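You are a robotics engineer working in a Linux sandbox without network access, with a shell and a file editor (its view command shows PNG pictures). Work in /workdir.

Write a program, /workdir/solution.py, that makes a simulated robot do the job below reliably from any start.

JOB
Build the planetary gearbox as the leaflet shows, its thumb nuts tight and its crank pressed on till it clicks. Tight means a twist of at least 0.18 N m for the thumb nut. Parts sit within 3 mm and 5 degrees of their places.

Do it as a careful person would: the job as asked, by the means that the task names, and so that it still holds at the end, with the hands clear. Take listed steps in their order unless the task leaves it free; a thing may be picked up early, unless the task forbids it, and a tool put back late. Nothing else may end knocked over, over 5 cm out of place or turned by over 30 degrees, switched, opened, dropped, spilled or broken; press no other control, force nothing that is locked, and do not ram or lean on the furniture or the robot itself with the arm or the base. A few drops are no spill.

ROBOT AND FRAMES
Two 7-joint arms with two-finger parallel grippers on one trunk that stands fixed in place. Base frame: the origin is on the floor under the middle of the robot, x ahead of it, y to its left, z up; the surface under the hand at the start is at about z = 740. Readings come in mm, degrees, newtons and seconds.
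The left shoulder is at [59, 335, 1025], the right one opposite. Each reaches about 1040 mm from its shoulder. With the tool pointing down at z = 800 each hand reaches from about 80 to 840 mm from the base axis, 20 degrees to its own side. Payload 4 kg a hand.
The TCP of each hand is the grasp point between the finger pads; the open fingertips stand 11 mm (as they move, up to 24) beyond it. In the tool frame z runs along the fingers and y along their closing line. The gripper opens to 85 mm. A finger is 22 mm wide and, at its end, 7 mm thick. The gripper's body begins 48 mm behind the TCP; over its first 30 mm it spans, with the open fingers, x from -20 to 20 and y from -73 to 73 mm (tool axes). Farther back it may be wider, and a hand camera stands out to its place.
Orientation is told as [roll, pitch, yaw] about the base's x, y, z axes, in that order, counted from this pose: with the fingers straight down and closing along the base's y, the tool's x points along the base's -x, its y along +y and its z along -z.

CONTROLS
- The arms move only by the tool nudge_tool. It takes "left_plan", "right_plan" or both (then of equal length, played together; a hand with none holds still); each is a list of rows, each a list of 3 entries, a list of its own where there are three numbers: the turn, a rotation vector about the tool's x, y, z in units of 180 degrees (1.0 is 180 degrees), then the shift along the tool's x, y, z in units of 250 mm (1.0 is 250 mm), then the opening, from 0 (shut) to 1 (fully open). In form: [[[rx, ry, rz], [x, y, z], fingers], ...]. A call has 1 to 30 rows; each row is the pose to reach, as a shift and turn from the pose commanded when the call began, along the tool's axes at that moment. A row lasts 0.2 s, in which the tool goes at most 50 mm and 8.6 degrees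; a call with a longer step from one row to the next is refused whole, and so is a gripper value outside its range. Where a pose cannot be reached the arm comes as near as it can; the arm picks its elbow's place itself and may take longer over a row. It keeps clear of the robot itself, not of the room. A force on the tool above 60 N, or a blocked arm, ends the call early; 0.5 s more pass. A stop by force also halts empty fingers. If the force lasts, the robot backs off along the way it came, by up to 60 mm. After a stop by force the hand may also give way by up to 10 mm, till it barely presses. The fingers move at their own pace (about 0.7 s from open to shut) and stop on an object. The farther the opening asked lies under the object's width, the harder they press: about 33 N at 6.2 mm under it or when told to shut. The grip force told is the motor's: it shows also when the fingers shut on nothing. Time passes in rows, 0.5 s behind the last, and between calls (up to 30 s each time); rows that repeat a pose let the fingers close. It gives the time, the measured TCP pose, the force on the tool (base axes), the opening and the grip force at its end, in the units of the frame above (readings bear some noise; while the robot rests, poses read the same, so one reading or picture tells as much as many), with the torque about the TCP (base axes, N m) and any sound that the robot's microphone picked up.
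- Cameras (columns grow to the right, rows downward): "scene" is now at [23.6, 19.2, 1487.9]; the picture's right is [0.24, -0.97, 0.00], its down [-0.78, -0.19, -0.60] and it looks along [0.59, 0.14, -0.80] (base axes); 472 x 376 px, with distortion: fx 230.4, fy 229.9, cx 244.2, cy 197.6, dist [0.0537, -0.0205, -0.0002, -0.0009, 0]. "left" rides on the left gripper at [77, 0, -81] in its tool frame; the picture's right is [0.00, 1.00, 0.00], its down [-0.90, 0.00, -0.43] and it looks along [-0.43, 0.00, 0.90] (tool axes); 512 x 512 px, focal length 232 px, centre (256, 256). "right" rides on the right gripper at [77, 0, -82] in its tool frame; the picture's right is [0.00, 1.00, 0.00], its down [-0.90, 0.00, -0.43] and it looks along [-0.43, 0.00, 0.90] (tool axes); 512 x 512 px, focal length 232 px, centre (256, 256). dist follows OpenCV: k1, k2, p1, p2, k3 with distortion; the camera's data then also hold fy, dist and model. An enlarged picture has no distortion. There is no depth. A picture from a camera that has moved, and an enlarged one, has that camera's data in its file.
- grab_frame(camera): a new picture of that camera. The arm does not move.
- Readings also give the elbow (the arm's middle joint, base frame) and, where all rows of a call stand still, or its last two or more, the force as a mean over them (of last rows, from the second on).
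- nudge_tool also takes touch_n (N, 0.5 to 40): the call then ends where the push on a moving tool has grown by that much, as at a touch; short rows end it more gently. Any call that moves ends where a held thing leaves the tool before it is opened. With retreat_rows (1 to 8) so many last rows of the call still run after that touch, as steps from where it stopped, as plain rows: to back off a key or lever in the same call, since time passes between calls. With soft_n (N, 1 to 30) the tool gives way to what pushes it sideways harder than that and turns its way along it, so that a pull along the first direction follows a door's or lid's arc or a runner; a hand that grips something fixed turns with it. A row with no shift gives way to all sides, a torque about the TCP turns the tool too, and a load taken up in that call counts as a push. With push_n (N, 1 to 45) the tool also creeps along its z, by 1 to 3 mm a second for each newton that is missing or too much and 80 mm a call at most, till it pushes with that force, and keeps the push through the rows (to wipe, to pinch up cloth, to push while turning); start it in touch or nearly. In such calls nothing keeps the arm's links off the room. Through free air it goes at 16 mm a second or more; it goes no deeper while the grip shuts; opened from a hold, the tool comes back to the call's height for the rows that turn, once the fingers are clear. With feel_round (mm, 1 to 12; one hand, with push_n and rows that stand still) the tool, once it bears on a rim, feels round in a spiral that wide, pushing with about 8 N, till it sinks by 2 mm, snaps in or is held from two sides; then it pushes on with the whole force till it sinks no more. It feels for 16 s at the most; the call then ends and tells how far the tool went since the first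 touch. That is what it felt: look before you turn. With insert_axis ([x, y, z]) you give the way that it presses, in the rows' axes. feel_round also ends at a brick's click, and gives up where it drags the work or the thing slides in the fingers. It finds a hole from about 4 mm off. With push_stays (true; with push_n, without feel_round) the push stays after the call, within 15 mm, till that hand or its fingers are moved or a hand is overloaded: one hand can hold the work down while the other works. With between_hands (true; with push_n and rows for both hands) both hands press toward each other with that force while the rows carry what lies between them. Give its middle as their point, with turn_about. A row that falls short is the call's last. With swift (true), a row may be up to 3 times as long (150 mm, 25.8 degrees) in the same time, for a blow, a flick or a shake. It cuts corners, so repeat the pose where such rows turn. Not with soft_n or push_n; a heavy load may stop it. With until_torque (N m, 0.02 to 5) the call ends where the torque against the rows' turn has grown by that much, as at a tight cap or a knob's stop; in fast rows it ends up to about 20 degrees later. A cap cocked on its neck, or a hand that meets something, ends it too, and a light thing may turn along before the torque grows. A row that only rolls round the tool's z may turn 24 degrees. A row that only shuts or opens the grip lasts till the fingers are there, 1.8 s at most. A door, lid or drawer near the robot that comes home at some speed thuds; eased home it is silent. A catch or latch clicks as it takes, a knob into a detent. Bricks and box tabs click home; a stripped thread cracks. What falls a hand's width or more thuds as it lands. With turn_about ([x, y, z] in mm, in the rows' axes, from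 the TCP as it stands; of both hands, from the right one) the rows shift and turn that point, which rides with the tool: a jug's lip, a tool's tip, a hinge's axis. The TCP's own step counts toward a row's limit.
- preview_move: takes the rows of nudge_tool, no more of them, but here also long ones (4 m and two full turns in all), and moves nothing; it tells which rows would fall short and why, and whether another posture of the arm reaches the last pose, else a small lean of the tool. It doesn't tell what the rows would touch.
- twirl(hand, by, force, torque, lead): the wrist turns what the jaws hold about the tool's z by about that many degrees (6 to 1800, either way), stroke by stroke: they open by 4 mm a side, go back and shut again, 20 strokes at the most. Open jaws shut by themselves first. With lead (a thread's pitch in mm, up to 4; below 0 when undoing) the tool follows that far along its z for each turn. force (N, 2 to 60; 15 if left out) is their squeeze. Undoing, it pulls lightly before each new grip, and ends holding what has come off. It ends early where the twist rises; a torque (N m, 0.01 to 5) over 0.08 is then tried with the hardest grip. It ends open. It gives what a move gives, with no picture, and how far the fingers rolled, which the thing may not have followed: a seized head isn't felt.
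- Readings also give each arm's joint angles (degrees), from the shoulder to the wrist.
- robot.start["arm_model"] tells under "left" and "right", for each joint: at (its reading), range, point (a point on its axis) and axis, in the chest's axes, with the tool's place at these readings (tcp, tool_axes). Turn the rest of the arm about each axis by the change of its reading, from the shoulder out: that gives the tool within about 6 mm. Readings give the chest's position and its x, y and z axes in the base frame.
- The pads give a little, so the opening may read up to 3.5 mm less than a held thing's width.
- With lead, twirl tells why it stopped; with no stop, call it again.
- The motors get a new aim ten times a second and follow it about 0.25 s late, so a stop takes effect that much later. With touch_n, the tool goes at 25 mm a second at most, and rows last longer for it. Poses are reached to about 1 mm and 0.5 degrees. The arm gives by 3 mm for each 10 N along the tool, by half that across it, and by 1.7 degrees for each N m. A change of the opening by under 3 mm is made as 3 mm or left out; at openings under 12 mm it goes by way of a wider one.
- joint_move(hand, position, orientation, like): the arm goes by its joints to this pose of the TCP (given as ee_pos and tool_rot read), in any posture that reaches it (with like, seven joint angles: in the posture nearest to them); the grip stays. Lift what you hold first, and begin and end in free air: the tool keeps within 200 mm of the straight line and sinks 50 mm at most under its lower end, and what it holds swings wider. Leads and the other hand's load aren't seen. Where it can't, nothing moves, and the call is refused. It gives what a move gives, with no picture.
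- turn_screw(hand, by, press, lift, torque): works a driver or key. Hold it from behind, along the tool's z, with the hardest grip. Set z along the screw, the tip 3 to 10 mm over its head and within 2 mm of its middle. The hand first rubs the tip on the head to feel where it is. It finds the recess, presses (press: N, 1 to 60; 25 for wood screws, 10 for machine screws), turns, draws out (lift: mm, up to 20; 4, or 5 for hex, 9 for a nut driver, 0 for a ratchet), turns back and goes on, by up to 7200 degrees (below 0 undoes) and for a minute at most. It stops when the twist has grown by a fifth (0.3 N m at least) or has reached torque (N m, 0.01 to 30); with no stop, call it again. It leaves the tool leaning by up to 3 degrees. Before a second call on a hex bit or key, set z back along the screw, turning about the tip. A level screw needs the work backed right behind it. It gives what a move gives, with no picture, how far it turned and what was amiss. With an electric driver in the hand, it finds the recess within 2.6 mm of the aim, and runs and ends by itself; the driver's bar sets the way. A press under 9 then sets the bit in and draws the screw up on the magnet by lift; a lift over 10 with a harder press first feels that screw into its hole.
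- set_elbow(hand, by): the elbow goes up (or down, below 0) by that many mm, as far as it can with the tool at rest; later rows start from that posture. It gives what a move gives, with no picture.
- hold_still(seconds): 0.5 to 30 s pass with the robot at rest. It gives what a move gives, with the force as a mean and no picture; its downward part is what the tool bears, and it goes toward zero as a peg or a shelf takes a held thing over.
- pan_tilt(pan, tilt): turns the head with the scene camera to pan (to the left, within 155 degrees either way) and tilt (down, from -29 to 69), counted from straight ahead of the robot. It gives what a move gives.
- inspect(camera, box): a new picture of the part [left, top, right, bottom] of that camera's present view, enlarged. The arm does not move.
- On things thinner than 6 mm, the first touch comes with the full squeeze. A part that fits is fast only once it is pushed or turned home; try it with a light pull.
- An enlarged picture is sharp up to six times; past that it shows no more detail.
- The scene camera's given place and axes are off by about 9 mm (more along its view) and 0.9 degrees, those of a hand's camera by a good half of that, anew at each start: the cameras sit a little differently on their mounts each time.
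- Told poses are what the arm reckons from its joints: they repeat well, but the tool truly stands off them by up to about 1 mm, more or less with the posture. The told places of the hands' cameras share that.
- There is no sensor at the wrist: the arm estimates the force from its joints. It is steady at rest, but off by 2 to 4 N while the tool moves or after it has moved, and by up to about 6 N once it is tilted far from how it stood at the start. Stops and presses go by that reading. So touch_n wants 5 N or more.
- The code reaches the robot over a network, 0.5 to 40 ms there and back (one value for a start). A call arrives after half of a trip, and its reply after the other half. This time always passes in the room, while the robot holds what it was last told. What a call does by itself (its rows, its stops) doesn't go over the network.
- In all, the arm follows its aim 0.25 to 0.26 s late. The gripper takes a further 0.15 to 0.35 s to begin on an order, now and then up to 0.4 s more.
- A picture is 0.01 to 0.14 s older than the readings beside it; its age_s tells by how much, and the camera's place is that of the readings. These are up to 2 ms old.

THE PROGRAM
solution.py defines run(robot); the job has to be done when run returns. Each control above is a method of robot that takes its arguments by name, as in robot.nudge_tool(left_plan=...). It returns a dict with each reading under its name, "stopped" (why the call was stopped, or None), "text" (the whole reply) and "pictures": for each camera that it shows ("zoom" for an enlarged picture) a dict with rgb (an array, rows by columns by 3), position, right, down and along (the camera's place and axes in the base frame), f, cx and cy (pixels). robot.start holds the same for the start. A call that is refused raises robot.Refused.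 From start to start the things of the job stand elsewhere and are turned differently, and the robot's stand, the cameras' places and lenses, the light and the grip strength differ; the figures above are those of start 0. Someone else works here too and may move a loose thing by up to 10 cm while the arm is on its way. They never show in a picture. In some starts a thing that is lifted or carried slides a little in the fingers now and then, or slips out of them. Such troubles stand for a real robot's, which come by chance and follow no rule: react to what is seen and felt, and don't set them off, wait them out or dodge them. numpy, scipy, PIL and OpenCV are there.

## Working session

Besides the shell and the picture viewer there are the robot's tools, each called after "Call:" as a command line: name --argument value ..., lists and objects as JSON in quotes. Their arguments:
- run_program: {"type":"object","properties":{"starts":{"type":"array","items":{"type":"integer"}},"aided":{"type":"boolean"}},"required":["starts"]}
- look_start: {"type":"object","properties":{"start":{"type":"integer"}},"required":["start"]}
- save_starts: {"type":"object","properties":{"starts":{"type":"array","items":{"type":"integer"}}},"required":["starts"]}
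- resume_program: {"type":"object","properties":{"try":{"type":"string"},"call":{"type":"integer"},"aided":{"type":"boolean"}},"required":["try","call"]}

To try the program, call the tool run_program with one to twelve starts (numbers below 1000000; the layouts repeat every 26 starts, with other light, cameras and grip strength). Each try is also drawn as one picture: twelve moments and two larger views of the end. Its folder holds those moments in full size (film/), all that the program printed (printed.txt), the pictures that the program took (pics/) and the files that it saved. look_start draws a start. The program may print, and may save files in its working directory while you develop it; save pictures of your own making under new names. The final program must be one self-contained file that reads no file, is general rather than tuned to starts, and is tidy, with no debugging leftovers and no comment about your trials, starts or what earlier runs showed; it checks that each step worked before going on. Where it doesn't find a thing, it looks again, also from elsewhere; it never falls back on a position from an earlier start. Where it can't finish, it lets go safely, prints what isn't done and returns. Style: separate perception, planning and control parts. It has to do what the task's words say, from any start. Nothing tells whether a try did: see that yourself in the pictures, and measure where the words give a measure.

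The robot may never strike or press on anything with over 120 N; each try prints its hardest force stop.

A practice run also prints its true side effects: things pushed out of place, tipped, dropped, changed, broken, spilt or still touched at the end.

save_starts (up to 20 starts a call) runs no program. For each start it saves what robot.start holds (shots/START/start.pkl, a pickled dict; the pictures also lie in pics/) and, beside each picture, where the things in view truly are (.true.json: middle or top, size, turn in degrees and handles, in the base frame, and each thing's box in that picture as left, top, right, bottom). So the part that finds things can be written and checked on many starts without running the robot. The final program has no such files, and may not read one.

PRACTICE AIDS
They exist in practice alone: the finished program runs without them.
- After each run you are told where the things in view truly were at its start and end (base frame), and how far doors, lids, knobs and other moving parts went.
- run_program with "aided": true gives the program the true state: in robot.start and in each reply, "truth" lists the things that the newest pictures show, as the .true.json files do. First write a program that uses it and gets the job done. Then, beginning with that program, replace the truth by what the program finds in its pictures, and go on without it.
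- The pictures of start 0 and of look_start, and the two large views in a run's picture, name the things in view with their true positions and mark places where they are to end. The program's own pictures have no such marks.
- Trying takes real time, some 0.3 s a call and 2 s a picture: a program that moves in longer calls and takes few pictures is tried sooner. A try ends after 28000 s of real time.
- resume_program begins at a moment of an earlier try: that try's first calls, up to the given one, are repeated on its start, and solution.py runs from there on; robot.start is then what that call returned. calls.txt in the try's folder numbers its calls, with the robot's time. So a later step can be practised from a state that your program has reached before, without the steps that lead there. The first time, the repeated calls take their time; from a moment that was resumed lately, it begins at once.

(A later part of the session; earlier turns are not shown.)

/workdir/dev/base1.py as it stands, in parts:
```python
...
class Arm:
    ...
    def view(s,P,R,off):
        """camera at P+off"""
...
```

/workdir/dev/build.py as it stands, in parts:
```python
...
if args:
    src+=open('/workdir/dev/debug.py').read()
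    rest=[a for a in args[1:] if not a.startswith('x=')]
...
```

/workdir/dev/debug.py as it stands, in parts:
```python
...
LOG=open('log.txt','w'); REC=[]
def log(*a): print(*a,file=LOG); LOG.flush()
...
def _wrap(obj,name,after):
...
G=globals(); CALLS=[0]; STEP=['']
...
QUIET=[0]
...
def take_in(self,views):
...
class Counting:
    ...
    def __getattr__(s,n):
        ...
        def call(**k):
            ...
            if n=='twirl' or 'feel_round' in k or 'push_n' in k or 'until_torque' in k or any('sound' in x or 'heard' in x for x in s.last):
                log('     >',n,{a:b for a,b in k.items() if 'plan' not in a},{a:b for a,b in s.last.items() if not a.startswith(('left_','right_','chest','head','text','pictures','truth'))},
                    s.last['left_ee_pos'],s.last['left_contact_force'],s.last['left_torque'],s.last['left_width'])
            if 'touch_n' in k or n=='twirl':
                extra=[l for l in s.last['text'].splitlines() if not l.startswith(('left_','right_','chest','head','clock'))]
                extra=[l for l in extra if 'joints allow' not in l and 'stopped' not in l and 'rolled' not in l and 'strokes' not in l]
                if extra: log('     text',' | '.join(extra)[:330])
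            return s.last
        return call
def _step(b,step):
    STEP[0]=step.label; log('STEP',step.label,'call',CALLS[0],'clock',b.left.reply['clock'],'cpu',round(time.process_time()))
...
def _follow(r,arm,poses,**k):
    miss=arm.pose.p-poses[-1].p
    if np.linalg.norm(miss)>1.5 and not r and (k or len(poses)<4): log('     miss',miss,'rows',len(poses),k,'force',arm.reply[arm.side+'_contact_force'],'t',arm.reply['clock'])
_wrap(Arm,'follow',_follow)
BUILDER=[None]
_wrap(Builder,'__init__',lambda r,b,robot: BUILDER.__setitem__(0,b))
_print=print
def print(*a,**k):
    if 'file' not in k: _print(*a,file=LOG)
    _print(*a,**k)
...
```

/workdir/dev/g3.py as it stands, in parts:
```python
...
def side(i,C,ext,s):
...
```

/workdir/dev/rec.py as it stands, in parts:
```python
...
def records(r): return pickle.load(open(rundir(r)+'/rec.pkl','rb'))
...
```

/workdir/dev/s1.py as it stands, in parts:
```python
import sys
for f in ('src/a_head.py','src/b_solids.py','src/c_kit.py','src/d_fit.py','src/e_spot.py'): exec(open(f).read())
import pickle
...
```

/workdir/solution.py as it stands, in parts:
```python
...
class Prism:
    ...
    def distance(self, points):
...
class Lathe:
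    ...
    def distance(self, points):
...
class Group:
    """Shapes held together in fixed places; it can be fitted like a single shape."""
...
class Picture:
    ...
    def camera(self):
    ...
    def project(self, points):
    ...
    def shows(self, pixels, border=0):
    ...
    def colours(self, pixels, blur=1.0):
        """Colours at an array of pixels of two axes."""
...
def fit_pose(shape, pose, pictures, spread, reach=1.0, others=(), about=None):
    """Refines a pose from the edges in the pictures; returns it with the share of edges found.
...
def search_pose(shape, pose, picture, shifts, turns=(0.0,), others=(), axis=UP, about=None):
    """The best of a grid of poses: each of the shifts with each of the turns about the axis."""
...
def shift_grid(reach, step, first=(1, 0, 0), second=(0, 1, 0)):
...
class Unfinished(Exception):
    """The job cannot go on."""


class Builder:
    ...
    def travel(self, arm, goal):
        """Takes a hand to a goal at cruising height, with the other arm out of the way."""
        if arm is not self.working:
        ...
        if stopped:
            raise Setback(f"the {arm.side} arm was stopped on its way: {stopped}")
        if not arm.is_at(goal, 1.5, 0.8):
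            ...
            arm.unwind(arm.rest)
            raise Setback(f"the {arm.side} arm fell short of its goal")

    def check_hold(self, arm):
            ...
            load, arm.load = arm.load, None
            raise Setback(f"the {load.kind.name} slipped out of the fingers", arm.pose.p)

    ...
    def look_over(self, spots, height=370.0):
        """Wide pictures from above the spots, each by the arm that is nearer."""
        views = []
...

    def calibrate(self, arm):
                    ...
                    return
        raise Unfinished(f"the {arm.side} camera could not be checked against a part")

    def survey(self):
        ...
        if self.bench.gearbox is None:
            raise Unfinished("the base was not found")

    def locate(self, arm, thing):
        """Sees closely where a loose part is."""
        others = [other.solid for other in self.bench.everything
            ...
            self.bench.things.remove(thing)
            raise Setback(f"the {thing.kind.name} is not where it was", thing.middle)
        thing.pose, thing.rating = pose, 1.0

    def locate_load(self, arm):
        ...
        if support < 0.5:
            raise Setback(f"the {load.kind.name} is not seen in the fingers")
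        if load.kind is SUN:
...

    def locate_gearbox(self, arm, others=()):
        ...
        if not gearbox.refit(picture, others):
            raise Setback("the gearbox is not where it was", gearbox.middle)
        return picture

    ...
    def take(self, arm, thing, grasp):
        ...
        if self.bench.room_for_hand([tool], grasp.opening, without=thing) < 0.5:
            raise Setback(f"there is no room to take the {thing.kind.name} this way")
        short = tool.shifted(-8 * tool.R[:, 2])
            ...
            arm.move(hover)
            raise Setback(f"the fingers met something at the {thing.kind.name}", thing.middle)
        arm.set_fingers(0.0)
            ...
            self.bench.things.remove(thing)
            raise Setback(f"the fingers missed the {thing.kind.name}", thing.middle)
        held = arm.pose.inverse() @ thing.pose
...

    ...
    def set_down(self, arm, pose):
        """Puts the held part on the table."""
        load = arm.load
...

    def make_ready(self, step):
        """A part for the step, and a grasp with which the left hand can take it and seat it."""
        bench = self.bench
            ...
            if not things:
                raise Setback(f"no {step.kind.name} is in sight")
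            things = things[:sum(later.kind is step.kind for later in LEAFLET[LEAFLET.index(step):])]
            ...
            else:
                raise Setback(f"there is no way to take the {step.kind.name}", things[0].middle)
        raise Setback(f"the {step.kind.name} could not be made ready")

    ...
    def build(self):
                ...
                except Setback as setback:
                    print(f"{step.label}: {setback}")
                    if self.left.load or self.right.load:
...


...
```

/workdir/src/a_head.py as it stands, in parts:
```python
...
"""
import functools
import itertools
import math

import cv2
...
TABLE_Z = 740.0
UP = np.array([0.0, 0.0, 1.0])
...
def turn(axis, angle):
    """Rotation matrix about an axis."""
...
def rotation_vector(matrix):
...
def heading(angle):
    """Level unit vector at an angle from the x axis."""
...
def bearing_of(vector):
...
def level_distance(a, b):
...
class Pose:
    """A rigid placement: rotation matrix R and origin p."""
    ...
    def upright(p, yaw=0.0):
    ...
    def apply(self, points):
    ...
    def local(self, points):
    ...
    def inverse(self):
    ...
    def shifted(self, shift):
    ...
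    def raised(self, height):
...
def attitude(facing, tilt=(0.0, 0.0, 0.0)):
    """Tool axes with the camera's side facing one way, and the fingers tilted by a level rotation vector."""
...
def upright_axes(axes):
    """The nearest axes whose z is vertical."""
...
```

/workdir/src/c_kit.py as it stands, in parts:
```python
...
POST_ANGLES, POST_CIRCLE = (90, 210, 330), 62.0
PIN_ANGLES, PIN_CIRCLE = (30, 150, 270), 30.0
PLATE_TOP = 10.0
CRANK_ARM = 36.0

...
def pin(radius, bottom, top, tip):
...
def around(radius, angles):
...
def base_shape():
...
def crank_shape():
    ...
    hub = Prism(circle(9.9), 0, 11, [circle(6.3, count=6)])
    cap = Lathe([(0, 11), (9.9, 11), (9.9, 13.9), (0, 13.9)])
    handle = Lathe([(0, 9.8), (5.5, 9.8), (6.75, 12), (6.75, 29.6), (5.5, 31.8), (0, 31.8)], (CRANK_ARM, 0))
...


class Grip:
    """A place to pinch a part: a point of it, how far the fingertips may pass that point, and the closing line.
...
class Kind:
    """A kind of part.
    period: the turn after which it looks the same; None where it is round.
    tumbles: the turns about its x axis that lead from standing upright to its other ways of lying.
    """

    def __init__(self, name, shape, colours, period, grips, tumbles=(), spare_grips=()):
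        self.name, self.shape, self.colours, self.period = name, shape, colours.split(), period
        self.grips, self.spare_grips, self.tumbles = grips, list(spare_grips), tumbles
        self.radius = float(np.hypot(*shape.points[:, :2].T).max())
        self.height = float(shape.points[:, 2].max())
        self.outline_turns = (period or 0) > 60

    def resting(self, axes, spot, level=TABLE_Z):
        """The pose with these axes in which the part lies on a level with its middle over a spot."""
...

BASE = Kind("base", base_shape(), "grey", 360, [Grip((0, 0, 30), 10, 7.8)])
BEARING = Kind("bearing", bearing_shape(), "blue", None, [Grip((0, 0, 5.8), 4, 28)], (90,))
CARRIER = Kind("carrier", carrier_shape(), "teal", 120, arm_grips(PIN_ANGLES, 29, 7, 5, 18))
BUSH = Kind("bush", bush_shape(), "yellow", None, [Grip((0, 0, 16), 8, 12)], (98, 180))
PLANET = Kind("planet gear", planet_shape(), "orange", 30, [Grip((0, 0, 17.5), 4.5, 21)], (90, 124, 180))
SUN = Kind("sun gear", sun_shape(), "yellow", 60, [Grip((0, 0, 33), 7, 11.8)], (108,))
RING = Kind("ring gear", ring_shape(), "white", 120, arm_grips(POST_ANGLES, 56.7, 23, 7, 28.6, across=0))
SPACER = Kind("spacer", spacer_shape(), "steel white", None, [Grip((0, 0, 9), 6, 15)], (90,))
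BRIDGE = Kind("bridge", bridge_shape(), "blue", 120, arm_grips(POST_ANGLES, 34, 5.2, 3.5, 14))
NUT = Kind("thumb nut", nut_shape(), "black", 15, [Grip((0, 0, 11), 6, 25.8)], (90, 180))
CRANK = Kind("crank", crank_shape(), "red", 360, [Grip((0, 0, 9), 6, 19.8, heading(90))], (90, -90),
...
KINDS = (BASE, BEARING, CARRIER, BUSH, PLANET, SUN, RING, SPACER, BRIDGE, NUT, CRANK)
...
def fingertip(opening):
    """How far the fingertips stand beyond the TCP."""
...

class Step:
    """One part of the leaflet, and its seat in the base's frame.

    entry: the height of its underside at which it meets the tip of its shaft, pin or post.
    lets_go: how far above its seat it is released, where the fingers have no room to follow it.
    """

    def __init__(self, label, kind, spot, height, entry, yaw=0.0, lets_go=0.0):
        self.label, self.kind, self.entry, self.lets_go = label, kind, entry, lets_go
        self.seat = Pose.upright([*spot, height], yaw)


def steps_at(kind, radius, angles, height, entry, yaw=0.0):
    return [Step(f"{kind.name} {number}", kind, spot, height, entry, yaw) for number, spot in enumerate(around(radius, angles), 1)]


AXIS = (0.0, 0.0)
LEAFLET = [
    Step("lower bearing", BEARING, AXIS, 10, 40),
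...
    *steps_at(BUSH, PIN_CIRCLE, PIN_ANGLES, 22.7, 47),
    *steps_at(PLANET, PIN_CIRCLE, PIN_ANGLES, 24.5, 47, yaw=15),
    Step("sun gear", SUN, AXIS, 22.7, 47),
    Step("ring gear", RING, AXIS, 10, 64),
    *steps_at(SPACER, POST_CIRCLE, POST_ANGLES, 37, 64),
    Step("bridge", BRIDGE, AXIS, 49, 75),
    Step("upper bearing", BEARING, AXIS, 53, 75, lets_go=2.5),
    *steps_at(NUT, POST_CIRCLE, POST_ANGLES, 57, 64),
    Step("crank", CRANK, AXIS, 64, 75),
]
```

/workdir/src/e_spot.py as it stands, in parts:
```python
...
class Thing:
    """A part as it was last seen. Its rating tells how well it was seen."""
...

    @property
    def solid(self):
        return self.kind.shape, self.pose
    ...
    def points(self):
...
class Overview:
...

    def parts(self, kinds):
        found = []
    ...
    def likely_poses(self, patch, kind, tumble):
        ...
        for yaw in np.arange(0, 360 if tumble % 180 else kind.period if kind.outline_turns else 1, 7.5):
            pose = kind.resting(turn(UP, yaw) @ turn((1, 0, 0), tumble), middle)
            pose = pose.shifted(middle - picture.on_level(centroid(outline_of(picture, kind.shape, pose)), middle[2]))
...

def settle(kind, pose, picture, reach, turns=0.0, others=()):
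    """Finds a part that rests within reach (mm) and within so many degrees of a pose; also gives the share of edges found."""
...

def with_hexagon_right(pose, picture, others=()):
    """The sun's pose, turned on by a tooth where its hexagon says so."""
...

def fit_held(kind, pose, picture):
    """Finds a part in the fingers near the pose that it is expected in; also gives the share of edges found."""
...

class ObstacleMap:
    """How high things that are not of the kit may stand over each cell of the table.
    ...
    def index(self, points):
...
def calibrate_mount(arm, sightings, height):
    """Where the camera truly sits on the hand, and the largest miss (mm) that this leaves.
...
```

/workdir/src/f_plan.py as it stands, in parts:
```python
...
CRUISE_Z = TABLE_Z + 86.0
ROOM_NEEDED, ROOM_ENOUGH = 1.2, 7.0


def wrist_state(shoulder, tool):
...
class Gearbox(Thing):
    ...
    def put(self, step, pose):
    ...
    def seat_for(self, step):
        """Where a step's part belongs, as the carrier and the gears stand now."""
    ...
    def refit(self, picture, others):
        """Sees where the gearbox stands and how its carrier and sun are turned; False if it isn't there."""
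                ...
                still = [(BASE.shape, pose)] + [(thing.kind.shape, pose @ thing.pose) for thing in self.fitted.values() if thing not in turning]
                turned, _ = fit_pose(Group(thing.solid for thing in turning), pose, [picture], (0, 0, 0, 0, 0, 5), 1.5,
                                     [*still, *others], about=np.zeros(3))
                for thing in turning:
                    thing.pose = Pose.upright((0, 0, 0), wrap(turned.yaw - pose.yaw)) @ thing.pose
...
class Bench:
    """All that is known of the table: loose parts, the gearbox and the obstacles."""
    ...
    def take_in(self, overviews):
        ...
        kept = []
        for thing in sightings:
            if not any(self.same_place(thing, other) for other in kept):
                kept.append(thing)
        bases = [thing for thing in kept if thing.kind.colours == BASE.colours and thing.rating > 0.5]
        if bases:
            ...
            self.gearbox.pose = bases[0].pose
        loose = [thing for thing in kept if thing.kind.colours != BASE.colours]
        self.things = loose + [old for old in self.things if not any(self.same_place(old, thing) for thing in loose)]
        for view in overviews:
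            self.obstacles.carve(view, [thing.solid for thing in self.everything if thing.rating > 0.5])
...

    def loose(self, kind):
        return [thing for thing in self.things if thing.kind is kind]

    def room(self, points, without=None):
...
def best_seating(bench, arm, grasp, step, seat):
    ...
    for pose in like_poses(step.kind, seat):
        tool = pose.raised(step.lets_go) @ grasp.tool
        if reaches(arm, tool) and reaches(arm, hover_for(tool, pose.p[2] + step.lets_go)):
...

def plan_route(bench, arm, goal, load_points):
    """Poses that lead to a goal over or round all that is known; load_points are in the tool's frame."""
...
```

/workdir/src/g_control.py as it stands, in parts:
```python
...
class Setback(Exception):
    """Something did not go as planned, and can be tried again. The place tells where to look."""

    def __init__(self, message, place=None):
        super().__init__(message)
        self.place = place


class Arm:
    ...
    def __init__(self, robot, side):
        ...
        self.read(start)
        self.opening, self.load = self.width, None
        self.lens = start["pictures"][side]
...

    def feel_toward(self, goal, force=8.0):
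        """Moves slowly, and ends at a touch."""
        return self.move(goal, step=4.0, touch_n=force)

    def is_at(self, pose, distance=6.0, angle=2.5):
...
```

```bash
cd /workdir
python3 - <<'E'
def rep(a,b):
    global s
    assert a in s,a
    s=s.replace(a,b)
# ---------------- kit
s=open('src/c_kit.py').read()
rep('''    tumbles: the turns about its x axis that lead from standing upright to its other ways of lying.
    """

    def __init__(self, name, shape, colours, period, grips, tumbles=(), spare_grips=()):
        self.name, self.shape, self.colours, self.period = name, shape, colours.split(), period
        self.grips, self.spare_grips, self.tumbles = grips, list(spare_grips), tumbles
''','''    tumbles: the turns about its x axis that lead from standing upright to its other ways of lying.
    droop: how far its x axis then slopes down.
    """

    def __init__(self, name, shape, colours, period, grips, tumbles=(), spare_grips=(), droop=0.0):
        self.name, self.shape, self.colours, self.period = name, shape, colours.split(), period
        self.grips, self.spare_grips, self.tumbles, self.droop = grips, list(spare_grips), tumbles, droop
''')
rep('''    def resting(self, axes''','''    def tumbled(self, tumble, yaw):
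        """The part's axes in one of its ways of lying."""
        return turn(UP, yaw) @ turn((0, 1, 0), self.droop if tumble else 0) @ turn((1, 0, 0), tumble)

    def resting(self, axes''')
rep('''[Grip((CRANK_ARM, 0, 24), 5, 13.5), Grip((0, 0, 7), 7, 14, UP)])''','''[Grip((CRANK_ARM, 0, 24), 5, 13.5), Grip((0, 0, 7), 7, 14, UP)], droop=5.0)''')
rep('''BASE = Kind("base", base_shape(), "grey", 360, [Grip((0, 0, 30), 10, 7.8)])''','''BASE = Kind("base", base_shape(), "grey", 360,
            [Grip((0, 0, 30), 10, 7.8)] + [Grip((*at, 61), 3, 5.7) for at in around(POST_CIRCLE, POST_ANGLES)])''')
i=s.index('class Step:')
s=s[:i]+'''class Step:
    """One part of the leaflet, and its seat in the base's frame.

    entry: the height of its underside at which it meets the tip of its shaft, pin or post.
    short: how far above its seat the lowering ends, where a thread begins or the fingers can't follow.
    """

    def __init__(self, label, kind, spot, height, entry, yaw=0.0, short=0.0):
        self.label, self.kind, self.short = label, kind, short
        self.seat, self.travel = Pose.upright([*spot, height], yaw), entry - height


def steps_at(kind, radius, angles, *heights, **options):
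    return [Step(f"{kind.name} {number}", kind, spot, *heights, **options) for number, spot in enumerate(around(radius, angles), 1)]


AXIS = (0.0, 0.0)
LEAFLET = [
    Step("lower bearing", BEARING, AXIS, 10, 40),
    Step("carrier", CARRIER, AXIS, 11.5, 40),
    *steps_at(BUSH, PIN_CIRCLE, PIN_ANGLES, 22.7, 46.5),
    *steps_at(PLANET, PIN_CIRCLE, PIN_ANGLES, 24.5, 46.5, yaw=15),
    Step("sun gear", SUN, AXIS, 22.7, 40),
    Step("ring gear", RING, AXIS, 10, 64),
    *steps_at(SPACER, POST_CIRCLE, POST_ANGLES, 37, 64),
    Step("bridge", BRIDGE, AXIS, 49, 72),
    Step("upper bearing", BEARING, AXIS, 53, 72, short=1.0),
    *steps_at(NUT, POST_CIRCLE, POST_ANGLES, 57, 64, short=6.3),
    Step("crank", CRANK, AXIS, 62.6, 72),
]
CRANK_HOME = 61.3
'''
open('src/c_kit.py','w').write(s)

# ---------------- perception
s=open('src/e_spot.py').read()
rep("kind.resting(turn(UP, yaw) @ turn((1, 0, 0), tumble), middle)","kind.resting(kind.tumbled(tumble, yaw), middle)")
rep('''    def parts(self, kinds):''','''    def rules_out(self, thing):
        """Whether the picture shows bare table where a thing should be."""
        pixels = self.picture.project(thing.points)
        columns, rows = np.rint(np.clip(pixels, 0, self.picture.size - 1)).astype(int).T
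        return (self.picture.shows(pixels) & self.bare[rows, columns]).mean() > 0.85

    def parts(self, kinds):''')
i=s.index('def settle('); j=s.index('def with_hexagon_right')
s=s[:i]+'''def steps_within(span, step):
    return np.linspace(-span, span, 2 * math.ceil(span / step) + 1)


def settle(kind, pose, picture, reach, turns=0.0, others=()):
    """Finds a part that rests within reach (mm) and within so many degrees of a pose; also gives the share of edges found."""
    level = abs(pose.R[2, 2]) > 0.94
    period = (kind.period or 0) if level else 360
    step = max(reach / 5, 0.5)
    turn_step = np.clip(math.degrees(1.5 * step / kind.shape.radius), 2, 10)
    pose, _ = search_pose(kind.shape, pose, picture, shift_grid(reach, step), steps_within(min(turns, period / 2), turn_step),
                          others, about=pose.apply(kind.shape.middle))
    if not level and kind.period and not kind.outline_turns:
        pose, _ = search_pose(kind.shape, pose, picture, shift_grid(step, step / 2), steps_within(kind.period / 2, 4),
                              others, axis=pose.R[:, 2])
    return fit_pose(kind.shape, pose, [picture], (3, 3, 0, 0, 0, 5 if period else 0), max(1.5 * step, 1), others)


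'''+s[j:]
i=s.index('def fit_held('); j=s.index('class ObstacleMap')
s=s[:i]+'''def fit_held(kind, pose, picture, others=()):
    """Finds a part in the fingers, where it may have slid or swung between the pads; also gives the share of edges found."""
    tool, spin = picture.tool, 3 if kind.period else 0
    kept = fit_pose(kind.shape, pose, [picture], (0.5, 0.5, 0.1, 0.2, 0.2, spin), 1.2, others)
    pinch = tool.apply([0, 0, fingertip(picture.opening) - 4])
    slid = pose
    for reach, step, swing, swing_step in ((9, 1.0, 24, 4), (1.5, 0.3, 3, 1)):
        shifts = shift_grid(reach, step, tool.R[:, 0], tool.R[:, 2])
        slid, _ = search_pose(kind.shape, slid, picture, shifts, steps_within(swing, swing_step), others, tool.R[:, 1], pinch)
    slid = fit_pose(kind.shape, slid, [picture], (1, 1, 1, 1.5, 1.5, spin), 1.0, others)
    return slid if slid[1] > kept[1] + 0.07 else kept


def fit_on_pin(kind, seat, travel, picture, others):
    """Finds a part on the pin through its seat, at any height up to the pin's tip; also gives the share of edges found."""
    turns = steps_within(min(kind.period or 0, 30) / 2, 2)
    heights = np.arange(-1.2, travel + 2, 0.3)[:, None] * UP
    anywhere, _ = search_pose(kind.shape, seat, picture, heights, turns, others)
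    seated, _ = search_pose(kind.shape, seat, picture, heights[:9], turns, others)
    spread = (0.1, 0.1, 0.3, 0.5, 0.5, 3 if kind.period else 0)
    anywhere, seated = (fit_pose(kind.shape, pose, [picture], spread, 0.8, others) for pose in (anywhere, seated))
    return anywhere if anywhere[1] > seated[1] + 0.05 else seated


'''+s[j:]
open('src/e_spot.py','w').write(s)

# ---------------- planning
s=open('src/f_plan.py').read()
rep('''                turned, _ = fit_pose(Group(thing.solid for thing in turning), pose, [picture], (0, 0, 0, 0, 0, 5), 1.5,
                                     [*still, *others], about=np.zeros(3))
''','''                group, cover = Group(thing.solid for thing in turning), [*still, *others]
                turned, support = fit_pose(group, pose, [picture], (0, 0, 0, 0, 0, 5), 1.5, cover, about=np.zeros(3))
                if support < 0.5:
                    found, _ = search_pose(group, pose, picture, [np.zeros(3)], steps_within(turning[0].kind.period / 2, 2.5), cover)
                    found, better = fit_pose(group, found, [picture], (0, 0, 0, 0, 0, 5), 1.5, cover, about=np.zeros(3))
                    turned = found if better > support + 0.1 else turned
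''')
rep('''        for thing in sightings:
            if not any(self.same_place(thing, other) for other in kept):
''','''        for thing in sightings:
            if not any(self.same_place(thing, other) for other in kept) \\
                    and (thing.rating > 0.6 or not any(view.rules_out(thing) for view in overviews)):
''')
rep('''        loose = [thing for thing in kept if thing.kind.colours != BASE.colours]
        self.things = loose + [old for old in self.things if not any(self.same_place(old, thing) for thing in loose)]
''','''        loose = [thing for thing in kept if thing.kind.colours != BASE.colours and not self.is_on_base(thing.middle)]
        self.things = loose + [old for old in self.things if not any(self.same_place(old, thing) for thing in loose)
                               and not any(view.rules_out(old) for view in overviews)]
''')
rep('''    def loose(self, kind):
        return [thing for thing in self.things if thing.kind is kind]
''','''    def is_on_base(self, point):
        return self.gearbox is not None and BASE.shape.distance(self.gearbox.pose.local([[*point[:2], TABLE_Z + 5]]))[0] < 0

    def loose(self, kind):
        """The best seen parts of a kind, as many as are still to be fitted."""
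        return sorted((thing for thing in self.things if thing.kind is kind), key=lambda thing: -thing.rating)[:self.needed(kind)]

    def needed(self, kind):
        return sum(step.kind is kind and step not in self.gearbox.fitted for step in LEAFLET)

    def lacks(self, kind):
        return sum(thing.rating > 0.45 for thing in self.loose(kind)) < self.needed(kind)
''')
s=s.replace('step.lets_go','step.short')
rep('''def plan_route(''','''def plan_pull(bench, arm):
    """A short slide of the base that brings its posts into easy reach, and the parts in its way; or None if they are."""
    base = bench.gearbox.pose
    excess = max(level_distance(base.apply([*at, 0]), arm.shoulder) for at in around(POST_CIRCLE, POST_ANGLES)) - EASY_REACH
    if excess < 12:
        return None
    options = []
    for swing in (0, -15, 15, -30, 30):
        shift = heading(bearing_of(arm.shoulder - base.p) + swing) * min(excess / math.cos(math.radians(swing)), LONGEST_PULL)
        in_way = [thing for thing in bench.things
                  if min(BASE.shape.distance(base.shifted(shift * share).local(thing.points)).min() for share in (0.5, 1)) < 8]
        options.append((shift, in_way))
    return min(options, key=lambda option: len(option[1]))


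def plan_route(''')
rep('''ROOM_NEEDED, ROOM_ENOUGH = 1.2, 7.0
''','''ROOM_NEEDED, ROOM_ENOUGH = 1.2, 7.0
EASY_REACH, LONGEST_PULL = 688.0, 42.0
''')
open('src/f_plan.py','w').write(s)

# ---------------- control
s=open('src/g_control.py').read()
rep('''    """Something did not go as planned, and can be tried again. The place tells where to look."""

    def __init__(self, message, place=None):
        super().__init__(message)
        self.place = place
''','''    """Something did not go as planned, and can be tried again. The places tell where to look."""

    def __init__(self, message, *places):
        super().__init__(message)
        self.places = places
''')
rep("self.opening, self.load = self.width, None","self.opening, self.load, self.held_width = self.width, None, 0.0")
rep('''    def feel_toward(self, goal, force=8.0):
        """Moves slowly, and ends at a touch."""
        return self.move(goal, step=4.0, touch_n=force)
''','''    def go(self, goal, step=25.0):
        """Moves, and makes up what is left over: after a push, the arm's aim lies beyond where it stands."""
        for _ in range(4):
            if self.is_at(goal, 1.5, 0.8):
                break
            stopped = self.move(goal, step=step)
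            if stopped:
                return stopped
        return None

    def feel_toward(self, goal, force=8.0):
        """Moves slowly, and ends at a touch."""
        return self.move(goal, step=2.2, touch_n=force)

    def push(self, force, **options):
        """Pushes along the fingers; returns what was heard."""
        self.follow([self.pose] * 6, push_n=force, **options)
        return str(self.reply.get("heard") or "")

    def twirl(self, angle, torque):
        """Screws the held thing in; returns how far the fingers rolled, and whether the torque was reached."""
        reply = self.read(self.robot.twirl(hand=self.side, by=angle, lead=1.0, torque=torque))
        self.opening = self.width
        return abs(reply.get("fingers rolled", 0.0)), "torque" in (reply["stopped"] or "")

    @property
    def lowest(self):
        """The height of the lowest point of the fingertips or of the load."""
        tips = self.pose.apply([[side, 0, fingertip(self.width)] for side in (-11, 11)])
        return float(np.vstack([tips, self.pose.apply(self.load.points) if self.load else tips])[:, 2].min())
''')
open('src/g_control.py','w').write(s)
E
cat > src/h_job.py <<'E'


# ======================================================================================
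# Control: getting about, looking, taking and setting down
# ======================================================================================

STATIONS = ((420, -210), (720, -210), (570, -50), (400, 130), (570, 130), (740, 130), (570, 290), (720, 450), (420, 450))
FURTHER_STATIONS = ((350, -60), (570, -340), (820, -100), (790, 290), (570, 570), (350, 300))
STAGING = np.array([410.0, 60.0])


class Unfinished(Exception):
    """The job cannot go on."""


class Hands:
    """Both arms at the bench."""

    def __init__(self, robot):
        self.left, self.right = self.arms = Arm(robot, "left"), Arm(robot, "right")
        self.bench = Bench()
        self.working = self.left

    # ---- getting about ----

    def rise(self, arm):
        """Draws a hand back along its fingers to cruising height."""
        if arm.lowest < CRUISE_Z - 5:
            arm.go(arm.pose.shifted(arm.pose.R[:, 2] * (CRUISE_Z - arm.lowest) / arm.pose.R[2, 2]))
            self.check_hold(arm)

    def travel(self, arm, goal):
        """Takes a hand to a goal at cruising height, with the other arm out of the way."""
        if arm is not self.working:
            self.travel(self.working, self.working.rest)
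            self.working = arm
        self.rise(arm)
        load = arm.load.points[::7] if arm.load else []
        stopped = arm.follow(plan_route(self.bench, arm, goal, load)) or arm.go(goal, 45.0)
        self.check_hold(arm)
        if stopped:
            raise Setback(f"the {arm.side} arm was stopped on its way: {stopped}")
        if not arm.is_at(goal):
            arm.move(arm.pose.raised(max(TABLE_Z + 230 - arm.pose.p[2], 0)))
            arm.unwind(arm.rest)
            raise Setback(f"the {arm.side} arm fell short of its goal")

    def check_hold(self, arm):
        if arm.load and arm.width < arm.held_width - 4:
            load, arm.load = arm.load, None
            raise Setback(f"the {load.kind.name} slipped out of the fingers", arm.pose.p)

    # ---- looking ----

    def look_over(self, spots, height=370.0):
        """Wide pictures from above the spots, each by the arm that is nearer."""
        views = []
        for spot in spots:
            point = np.array([spot[0], spot[1], TABLE_Z])
            for arm in sorted(self.arms, key=lambda arm: level_distance(point, arm.shoulder)):
                tool = plan_view(self.bench, arm, point, height)
                if tool:
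                    self.rise(arm)
                    arm.opening = arm.FULL_OPENING
                    self.travel(arm, tool)
                    views.append(arm.overview(point))
                    break
        return views

    def calibrate(self, arm):
        """Finds where the camera sits on the hand, by seeing one part from many sides."""
        for thing, tools in itertools.islice(plan_calibration(self.bench, arm), 5):
            sightings = []
            for tool in tools:
                self.travel(arm, tool)
                picture = arm.picture_of(thing.points, 16)
                pose, _ = settle(thing.kind, thing.pose, picture, 14, turns=4)
                pose, support = fit_pose(thing.kind.shape, pose, [picture], (2, 2, 8, 0, 0, 3 if thing.kind.period else 0), 2.0)
                if support > 0.55:
                    sightings.append((arm.pose, picture.camera.local(pose.apply(UP * thing.kind.height))))
            if len(sightings) >= 6:
                mount, miss = calibrate_mount(arm, sightings, TABLE_Z + thing.kind.height)
                if miss < 0.6:
                    arm.mount = mount
                    return
        raise Unfinished(f"the {arm.side} camera could not be checked against a part")

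    def survey(self):
        for arm in self.arms:
            arm.unwind(arm.rest)
        views = self.look_over(STATIONS)
        self.bench.take_in(views)
        for arm in self.arms:
            self.calibrate(arm)
        self.bench = Bench()
        self.bench.take_in(views)
        for spots, height in ((FURTHER_STATIONS, 370), (STATIONS, 430)):
            if self.bench.gearbox is None:
                self.bench.take_in(self.look_over(spots, height))
        if self.bench.gearbox is None:
            raise Unfinished("the base was not found")

    def locate(self, arm, thing):
        """Sees closely where a loose part is."""
        others = [other.solid for other in self.bench.everything
                  if other is not thing and level_distance(other.middle, thing.middle) < other.kind.radius + thing.kind.radius + 40]
        picture = arm.picture_of(thing.points, 8)
        pose, support = settle(thing.kind, thing.pose, picture, 6, 8 if thing.pose.lean < 10 else 16, others)
        if support < 0.48:
            self.bench.things.remove(thing)
            raise Setback(f"the {thing.kind.name} is not where it was", thing.middle)
        thing.pose, thing.rating = pose, 1.0

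    def locate_load(self, arm, others=()):
        """Sees how the held part sits in the fingers; returns how far (mm) it has shifted there."""
        load = arm.load
        expected = arm.pose @ load.pose
        picture = arm.picture_of(expected.apply(load.kind.shape.points), 7)
        pose, support = fit_held(load.kind, expected, picture, others)
        if support < 0.45:
            raise Setback(f"the {load.kind.name} is not seen in the fingers")
        shift = np.linalg.norm(pose.apply(load.kind.shape.points) - expected.apply(load.kind.shape.points), axis=1).max()
        load.pose = arm.pose.inverse() @ (with_hexagon_right(pose, picture) if load.kind is SUN else pose)
        return float(shift)

    def locate_gearbox(self, arm, others=()):
        gearbox = self.bench.gearbox
        picture = arm.picture_of(gearbox.points[gearbox.points[:, 2] > TABLE_Z + PLATE_TOP + 1], 20)
        if arm.load:
            others = [*others, (arm.load.kind.shape, arm.pose @ arm.load.pose)]
        if not gearbox.refit(picture, others):
            raise Setback("the gearbox is not where it was", gearbox.middle)

    # ---- handling ----

    def close_on(self, arm, thing, grasp):
        """Comes down from over a thing that was just seen, and pinches it."""
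        tool = thing.pose @ grasp.tool
        if self.bench.room_for_hand([tool], grasp.opening, without=thing) < 0.3:
            raise Setback(f"there is no room to take the {thing.kind.name} this way")
        back = -tool.R[:, 2]
        if not arm.move(tool.shifted(0.75 * np.linalg.norm(arm.pose.p - tool.p) * back), tool.shifted(6 * back), step=10.0, touch_n=8):
            arm.feel_toward(tool)
        if not arm.is_at(tool, 2.5):
            raise Setback(f"the fingers met something at the {thing.kind.name}", thing.middle)
        arm.set_fingers(0.0)
        if not -3.5 < arm.width - grasp.width < 2.5:
            arm.set_fingers(max(grasp.opening, arm.width + 6))
            raise Setback(f"the fingers missed the {thing.kind.name}", thing.middle)

    def take(self, arm, thing, grasp):
        self.rise(arm)
        arm.opening = grasp.opening
        self.travel(arm, hover_for(thing.pose @ grasp.tool, thing.points[:, 2].min()))
        self.locate(arm, thing)
        self.close_on(arm, thing, grasp)
        held = arm.pose.inverse() @ thing.pose
        held.p[1] = grasp.tool.inverse().p[1]
        arm.load, arm.held_width = Thing(thing.kind, held), arm.width
        self.bench.things.remove(thing)
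        self.rise(arm)

    def let_go(self, arm, opening):
        arm.load = None
        arm.set_fingers(opening)
        hover = hover_for(arm.pose, arm.lowest - 4)
        arm.go(hover)

    def set_down(self, arm, pose):
        """Puts the held part on the table."""
        load = arm.load
        self.travel(arm, hover_for(pose @ load.pose.inverse(), TABLE_Z))
        with contextlib.suppress(Setback):
            self.locate_load(arm)
        tool = pose @ load.pose.inverse()
        back = -tool.R[:, 2]
        if not arm.move(tool.shifted(60 * back), tool.shifted(9 * back), step=10.0, touch_n=8):
            arm.feel_toward(tool.shifted(2 * back), 6)
        for _ in range(3):
            self.check_hold(arm)
            if arm.lowest < TABLE_Z - 2.5 or arm.feel_toward(arm.pose.raised(-4.5), 5) or arm.lowest < TABLE_Z + 1:
                break
        self.check_hold(arm)
        released = arm.pose @ load.pose
        if arm.lowest > TABLE_Z + 6:
            self.bench.obstacles.block(released.apply(load.kind.shape.points))
            raise Setback(f"something lies where the {load.kind.name} was to be set down", released.p)
        self.let_go(arm, arm.held_width + 12)
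        self.bench.things.append(Thing(load.kind, load.kind.resting(pose.R, released.apply(load.kind.shape.middle))))

    def free_hand(self, arm):
        """Puts whatever a hand holds on a free spot, the way up that it is nearest to."""
        for _ in range(3):
            if arm.load is None:
                return
            try:
                self.rise(arm)
                thing = Thing(arm.load.kind, arm.pose @ arm.load.pose)
                axes = upright_axes(thing.pose.R) if thing.pose.lean < 35 else thing.pose.R
                grasp = Grasp(arm.load.pose.inverse(), arm.held_width)
                pose = plan_setting_down(self.bench, arm, thing, grasp, all_yaws(axes), STAGING, spots=60)
                if pose:
                    self.set_down(arm, pose)
            except Setback as setback:
                print(setback)

    def fetch(self, thing):
        """Brings a part a step nearer to standing in easy reach; False if there is no way."""
        standing_up = thing.pose.lean > 10 and plan_standing_up(self.bench, self.left, thing, STAGING)
        plan = (self.left, *standing_up) if standing_up else plan_fetching(self.bench, self.arms, thing, STAGING)
        if plan:
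            arm, grasp, pose = plan
            self.take(arm, thing, grasp)
            self.set_down(arm, pose)
        return bool(plan)


# ======================================================================================
# The job
# ======================================================================================

NUT_TORQUE = 0.3
ATTEMPTS = 9


class Builder(Hands):
    """Follows the leaflet. The left hand assembles; the right one fetches what lies on its side."""

    def bring_base_near(self):
        """Slides the base a little toward the left shoulder, if a post is at the end of the arm's reach."""
        arm, gearbox = self.left, self.bench.gearbox
        pull = plan_pull(self.bench, arm)
        if pull is None:
            return
        shift, in_way = pull
        for thing in in_way:
            if not self.fetch(thing):
                raise Setback(f"the {thing.kind.name} is in the base's way", thing.middle)
        grasps = (ranked_grasps(self.bench, arm, gearbox, grasps_of(gearbox, [grip])) for grip in BASE.grips)
        grasp = next((ranked[0][1] for ranked in grasps if ranked), None)
        if grasp is None:
            return
        arm.opening = grasp.opening
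        self.travel(arm, hover_for(gearbox.pose @ grasp.tool, TABLE_Z + 20))
        self.locate_gearbox(arm)
        self.close_on(arm, gearbox, grasp)
        before = arm.pose
        arm.move(before.shifted(shift), step=3.0, touch_n=25)
        self.let_go(arm, grasp.opening)
        gearbox.pose = gearbox.pose.shifted((arm.pose.p - before.p) * [1, 1, 0])
        self.bench.take_in(self.look_over([gearbox.middle]))

    def make_ready(self, step):
        """A part for the step, and a grasp with which the left hand can take it and seat it."""
        for _ in range(5):
            things = sorted(self.bench.loose(step.kind), key=lambda thing: level_distance(thing.middle, self.left.shoulder))
            things = [thing for thing in things if thing.rating > 0.45] or things
            if not things:
                raise Setback(f"no {step.kind.name} is in sight")
            for thing in things:
                grasp = plan_direct(self.bench, self.left, thing, step)
                if grasp:
                    return thing, grasp
            if not any(self.fetch(thing) for thing in things):
                raise Setback(f"there is no way to take the {step.kind.name}", *(thing.middle for thing in things))
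        raise Setback(f"the {step.kind.name} could not be made ready")

    def aim(self, step, patient):
        """Brings the held part over its seat and looks at both; returns the tool pose that seats it."""
        arm, gearbox = self.left, self.bench.gearbox
        grasp = Grasp(arm.load.pose.inverse(), arm.held_width)
        pose, _ = best_seating(self.bench, arm, grasp, step, gearbox.seat_for(step))
        self.travel(arm, hover_for(pose @ grasp.tool, pose.p[2]))
        if self.locate_load(arm) > 2.5 and patient:
            raise Setback(f"the {step.kind.name} has slid in the fingers")
        self.locate_gearbox(arm)
        pose = nearest_like(step.kind, gearbox.seat_for(step), (arm.pose @ arm.load.pose).yaw)
        if step.kind is SUN:
            pose, _ = best_seating(self.bench, arm, Grasp(arm.load.pose.inverse(), arm.held_width), step, pose)
        return pose @ arm.load.pose.inverse()

    def lower(self, step, tool):
        """Lowers the held part along its pin, feeling its way; True once it is down."""
        arm = self.left
        axis = (tool @ arm.load.pose).p
        arm.go(tool.raised(max(arm.pose.p[2] - tool.p[2], step.travel + 12)))
        arm.move(tool.raised(step.travel + 9), tool.raised(step.travel + 3.5), step=10.0, touch_n=8)
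        for force, twist in ((8, 0), (11, 0), (11, 4), (11, -4), (14, 0)):
            self.check_hold(arm)
            turned = tool.turned(turn(UP, twist if step.kind in (SUN, CRANK, CARRIER) else 0), axis)
            arm.feel_toward(turned.raised(step.short - 1.5), force)
            self.check_hold(arm)
            above = arm.pose.p[2] - tool.p[2]
            if above > max(step.travel - 2, step.short + 1.3) and force > 8:
                arm.push(10, feel_round=3.5)
                above = arm.pose.p[2] - tool.p[2]
            if above < step.short + 1.3:
                self.check_hold(arm)
                return True
            if above < step.travel - 2:
                tool = tool.shifted((arm.pose.p - turned.p) * [1, 1, 0])
        return False

    def seat(self, step, patient):
        """Puts the held part on its seat, and sees that it is there before the fingers open."""
        arm, gearbox = self.left, self.bench.gearbox
        for _ in range(2):
            tool = self.aim(step, patient)
            seat = tool @ arm.load.pose
            if self.lower(step, tool):
                self.locate_load(arm, [gearbox.solid])
                held = arm.pose @ arm.load.pose
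                if held.p[2] - seat.p[2] < step.short + 2.5 and level_distance(held.p, seat.p) < 2.5:
                    return gearbox.pose.inverse() @ seat
            self.rise(arm)
        raise Setback(f"the {step.kind.name} does not go onto its seat", gearbox.middle)

    def tighten(self):
        """Runs the held nut down its post and nips it up; True if the twist rose to the torque."""
        arm = self.left
        arm.load = None
        for _ in range(5):
            if arm.twirl(1800, NUT_TORQUE)[1]:
                arm.twirl(25, NUT_TORQUE + 0.05)
                return True
        return False

    def see_on_seat(self, step, pose):
        """Looks at a part that was let go on its pin. It counts as fitted if it is down, and as loose if it hangs."""
        arm, gearbox = self.left, self.bench.gearbox
        self.locate_gearbox(arm, [(step.kind.shape, gearbox.pose @ pose)])
        seat = nearest_like(step.kind, gearbox.seat_for(step), (gearbox.pose @ pose).yaw)
        picture = arm.picture_of(seat.apply(step.kind.shape.points), 14)
        seen, support = fit_on_pin(step.kind, seat, step.travel, picture, [gearbox.solid])
        if support < 0.45:
            raise Setback(f"the {step.kind.name} is not on its seat", gearbox.middle)
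        if seen.p[2] - seat.p[2] > 2.0 or seen.lean > 4:
            self.bench.things.append(Thing(step.kind, seen))
            raise Setback(f"the {step.kind.name} hangs above its seat")
        gearbox.put(step, gearbox.pose.inverse() @ Pose.upright(seat.p, seen.yaw))

    def press_crank(self):
        """Presses the crank's hub with the shut fingertips till it clicks."""
        arm, gearbox = self.left, self.bench.gearbox
        home = gearbox.pose.apply(UP * (CRANK_HOME + CRANK_CAP + fingertip(0)))
        tool = Pose(home, attitude(bearing_of(gearbox.seat_for(LEAFLET[-1]).R[:, 0]) + 90))
        tool = min((tool, tool.turned(turn(UP, 180))), key=lambda tool: comfort(arm, tool))
        arm.opening = 0.0
        self.travel(arm, tool.raised(30))
        arm.move(tool.raised(6), step=10.0, touch_n=8)
        arm.feel_toward(tool.raised(-2), 6)
        clicked = any(re.search("snap|click", arm.push(force)) for force in (18, 26, 32, 38, 44))
        arm.go(tool.raised(30))
        if not clicked:
            raise Setback("the crank did not click")

    def fit(self, step, patient):
        arm = self.left
        self.bring_base_near()
        thing, grasp = self.make_ready(step)
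        self.take(arm, thing, grasp)
        pose = self.seat(step, patient)
        tight = step.kind is not NUT or self.tighten()
        self.let_go(arm, max(grasp.release, arm.width))
        self.see_on_seat(step, pose)
        if not tight:
            raise Unfinished(f"{step.label} did not get tight")

    def recover(self, step, setback):
        """Frees the hands, and looks again till the step's parts are known once more."""
        for arm in self.arms:
            self.free_hand(arm)
            if arm.load:
                raise Unfinished(f"there is no place to put the {arm.load.kind.name} down")
        if setback.places:
            self.bench.take_in(self.look_over(setback.places))
        for spots in (STATIONS, FURTHER_STATIONS):
            if self.bench.lacks(step.kind):
                self.bench.take_in(self.look_over(spots))

    def persist(self, step, action, done):
        """Tries an action again and again, recovering from each setback, till it is done."""
        setback = None
        for attempt in range(ATTEMPTS):
            try:
                if setback:
                    self.recover(step, setback)
                action(attempt)
                if done():
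                    return
            except Setback as trouble:
                setback = trouble
                print(f"{step.label}: {setback}")
        raise Unfinished(f"{step.label}: {setback}")

    def build(self):
        self.survey()
        fitted = self.bench.gearbox.fitted
        for step in LEAFLET:
            if step not in fitted:
                self.persist(step, lambda attempt: self.fit(step, patient=attempt < 3), lambda: step in fitted)
        self.persist(LEAFLET[-1], lambda attempt: self.press_crank(), lambda: True)

    def withdraw(self):
        for arm in self.arms:
            self.free_hand(arm)
        with contextlib.suppress(Setback):
            self.travel(self.working, self.working.rest)


def run(robot):
    builder = Builder(robot)
    try:
        builder.build()
        print("The gearbox is built.")
    except (Unfinished, Setback, robot.Refused) as reason:
        fitted = builder.bench.gearbox.fitted if builder.bench.gearbox else ()
        missing = [step.label for step in LEAFLET if step not in fitted] or ["pressing the crank home"]
        print(f"Stopped, because {reason}. Not done: {', '.join(missing)}.")
    builder.withdraw()
E
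python3 - <<'E'
def rep(a,b):
    global s
    assert a in s,a
    s=s.replace(a,b)
s=open('/workdir/src/a_head.py').read()
rep("import functools\nimport itertools\nimport math\n","import contextlib\nimport functools\nimport itertools\nimport math\nimport re\n")
open('/workdir/src/a_head.py','w').write(s)
s=open('/workdir/src/c_kit.py').read()
rep("CRANK_ARM = 36.0","CRANK_ARM, CRANK_CAP = 36.0, 13.9"); rep("(9.9, 13.9), (0, 13.9)","(9.9, CRANK_CAP), (0, CRANK_CAP)")
open('/workdir/src/c_kit.py','w').write(s)
s=open('/workdir/src/e_spot.py').read()
rep('''    @property
    def heights(self):''','''    def block(self, points):
        """Notes that something unknown was felt under these points."""
        self.free_from[tuple(self.index(points)[:2])] = self.FRONT_STEP
        self._room = None

    @property
    def heights(self):''')
open('/workdir/src/e_spot.py','w').write(s)
s=open('/workdir/dev/debug.py').read()
rep("def _step(b,step):","def _step(b,step,*a,**k):")
rep("_wrap(Builder,'__init__',lambda r,b,robot: BUILDER.__setitem__(0,b))","""def _init(r,b,robot): BUILDER[0]=b; b.robot=robot
_wrap(Builder,'__init__',_init)
def _quiet(name,show):
    old=G[name]
    def new(kind,pose,*a,**k):
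        q=QUIET[0]; QUIET[0]=1; r=old(kind,pose,*a,**k); QUIET[0]=q
        p=next(x for x in a if isinstance(x,Picture)); REC[p.number]['fits'].append((kind.name,r[0].p,r[0].R,r[1]))
        log(f'   {show} #{p.number} {kind.name} sup {r[1]:.2f} d {(r[0].p-pose.p).round(2)} {rotation_vector(r[0].R@pose.R.T).round(1)}'); return r
    G[name]=new
_quiet('fit_held','held'); _quiet('fit_on_pin','onpin')
_wrap(Builder,'lower',lambda r,b,step,tool: log('   lowered',r,(b.left.pose.p-tool.p),b.left.reply['left_contact_force']))""")
rep("""    if np.linalg.norm(miss)>1.5 and not r and (k or len(poses)<4): log('     miss',miss,'rows',len(poses),k,'force',arm.reply[arm.side+'_contact_force'],'t',arm.reply['clock'])""",
"""    if np.linalg.norm(miss)>2.2 and not r and (k or len(poses)<4): log('     miss',miss,'rows',len(poses),k,'force',arm.reply[arm.side+'_contact_force'],'t',arm.reply['clock'])""")
rep("""            if 'touch_n' in k or n=='twirl':
                extra=[l for l in s.last['text'].splitlines() if not l.startswith(('left_','right_','chest','head','clock'))]
                extra=[l for l in extra if 'joints allow' not in l and 'stopped' not in l and 'rolled' not in l and 'strokes' not in l]
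                if extra: log('     text',' | '.join(extra)[:330])
""","")
rep("'text','pictures','truth'))},","'text','pictures','truth','left j','right j'))},")
rep("    if 'file' not in k: _print(*a,file=LOG)","    if 'file' not in k: _print('!!',*a,file=LOG); LOG.flush()")
open('/workdir/dev/debug.py','w').write(s)
E
python3 dev/build.py debug && python3 -c "
import ast;ast.parse(open('/workdir/solution.py').read())" && python3 - <<'E'
exec(open('/workdir/dev/st.py').read())
A=records('012'); 
for i in (24,28,32,46,60,64,68,82,90):
    d=A[i]; p=pic(d); k=KN[d['load'][0]]; ex=p.tool@Pose(*d['load'][1:]); t=time.time()
    q,s=fit_held(k,ex,p); 
    # simulated slide: expected pose is off
    ex2=ex.turned(turn(p.tool.R[:,1],7),p.tool.apply([0,0,20])).shifted(p.tool.R@[2,0,-4])
    q2,s2=fit_held(k,ex2,p)
    print(k.name,round(s,2),q.p-ex.p,'|',round(s2,2),q2.p-q.p,rotation_vector(q2.R@q.R.T),round(time.time()-t,1))
E
```

```text
bearing 0.96 [-0.41  0.18  0.07] | 0.97 [ 0.25 -0.04  0.32] [ 0.07 -0.25 -0.  ] 3.7
carrier 0.75 [-0.6   1.26  0.07] | 0.78 [ 0.3  -0.56  0.79] [0.07 0.15 0.2 ] 5.0
bush 0.89 [-0.12  0.27  0.01] | 0.89 [-0.05 -0.04 -0.12] [-0.23 -0.13 -0.  ] 3.8
planet gear 0.86 [ 0.16  0.1  -0.02] | 0.86 [-0.04  0.05 -0.15] [-0.06 -0.13 -0.03] 5.0
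sun gear 0.79 [0.06 0.02 0.04] | 0.79 [ 0.25 -0.12  0.62] [-0.    0.23  0.12] 5.5
ring gear 0.65 [0.21 0.62 0.09] | 0.65 [0.02 0.01 0.05] [ 0.04 -0.03 -0.  ] 4.4
spacer 0.93 [-0.34  0.24  0.03] | 0.94 [ 0.07 -0.07  0.11] [-0.31  0.01 -0.  ] 2.6
bridge 0.81 [0.18 0.18 0.16] | 0.82 [ 0.02 -0.02  0.09] [-0.03  0.02  0.01] 4.4
thumb nut 0.77 [-0.29  0.1   0.05] | 0.75 [0.72 0.01 0.66] [ 0.01 -2.55  0.02] 3.7
```

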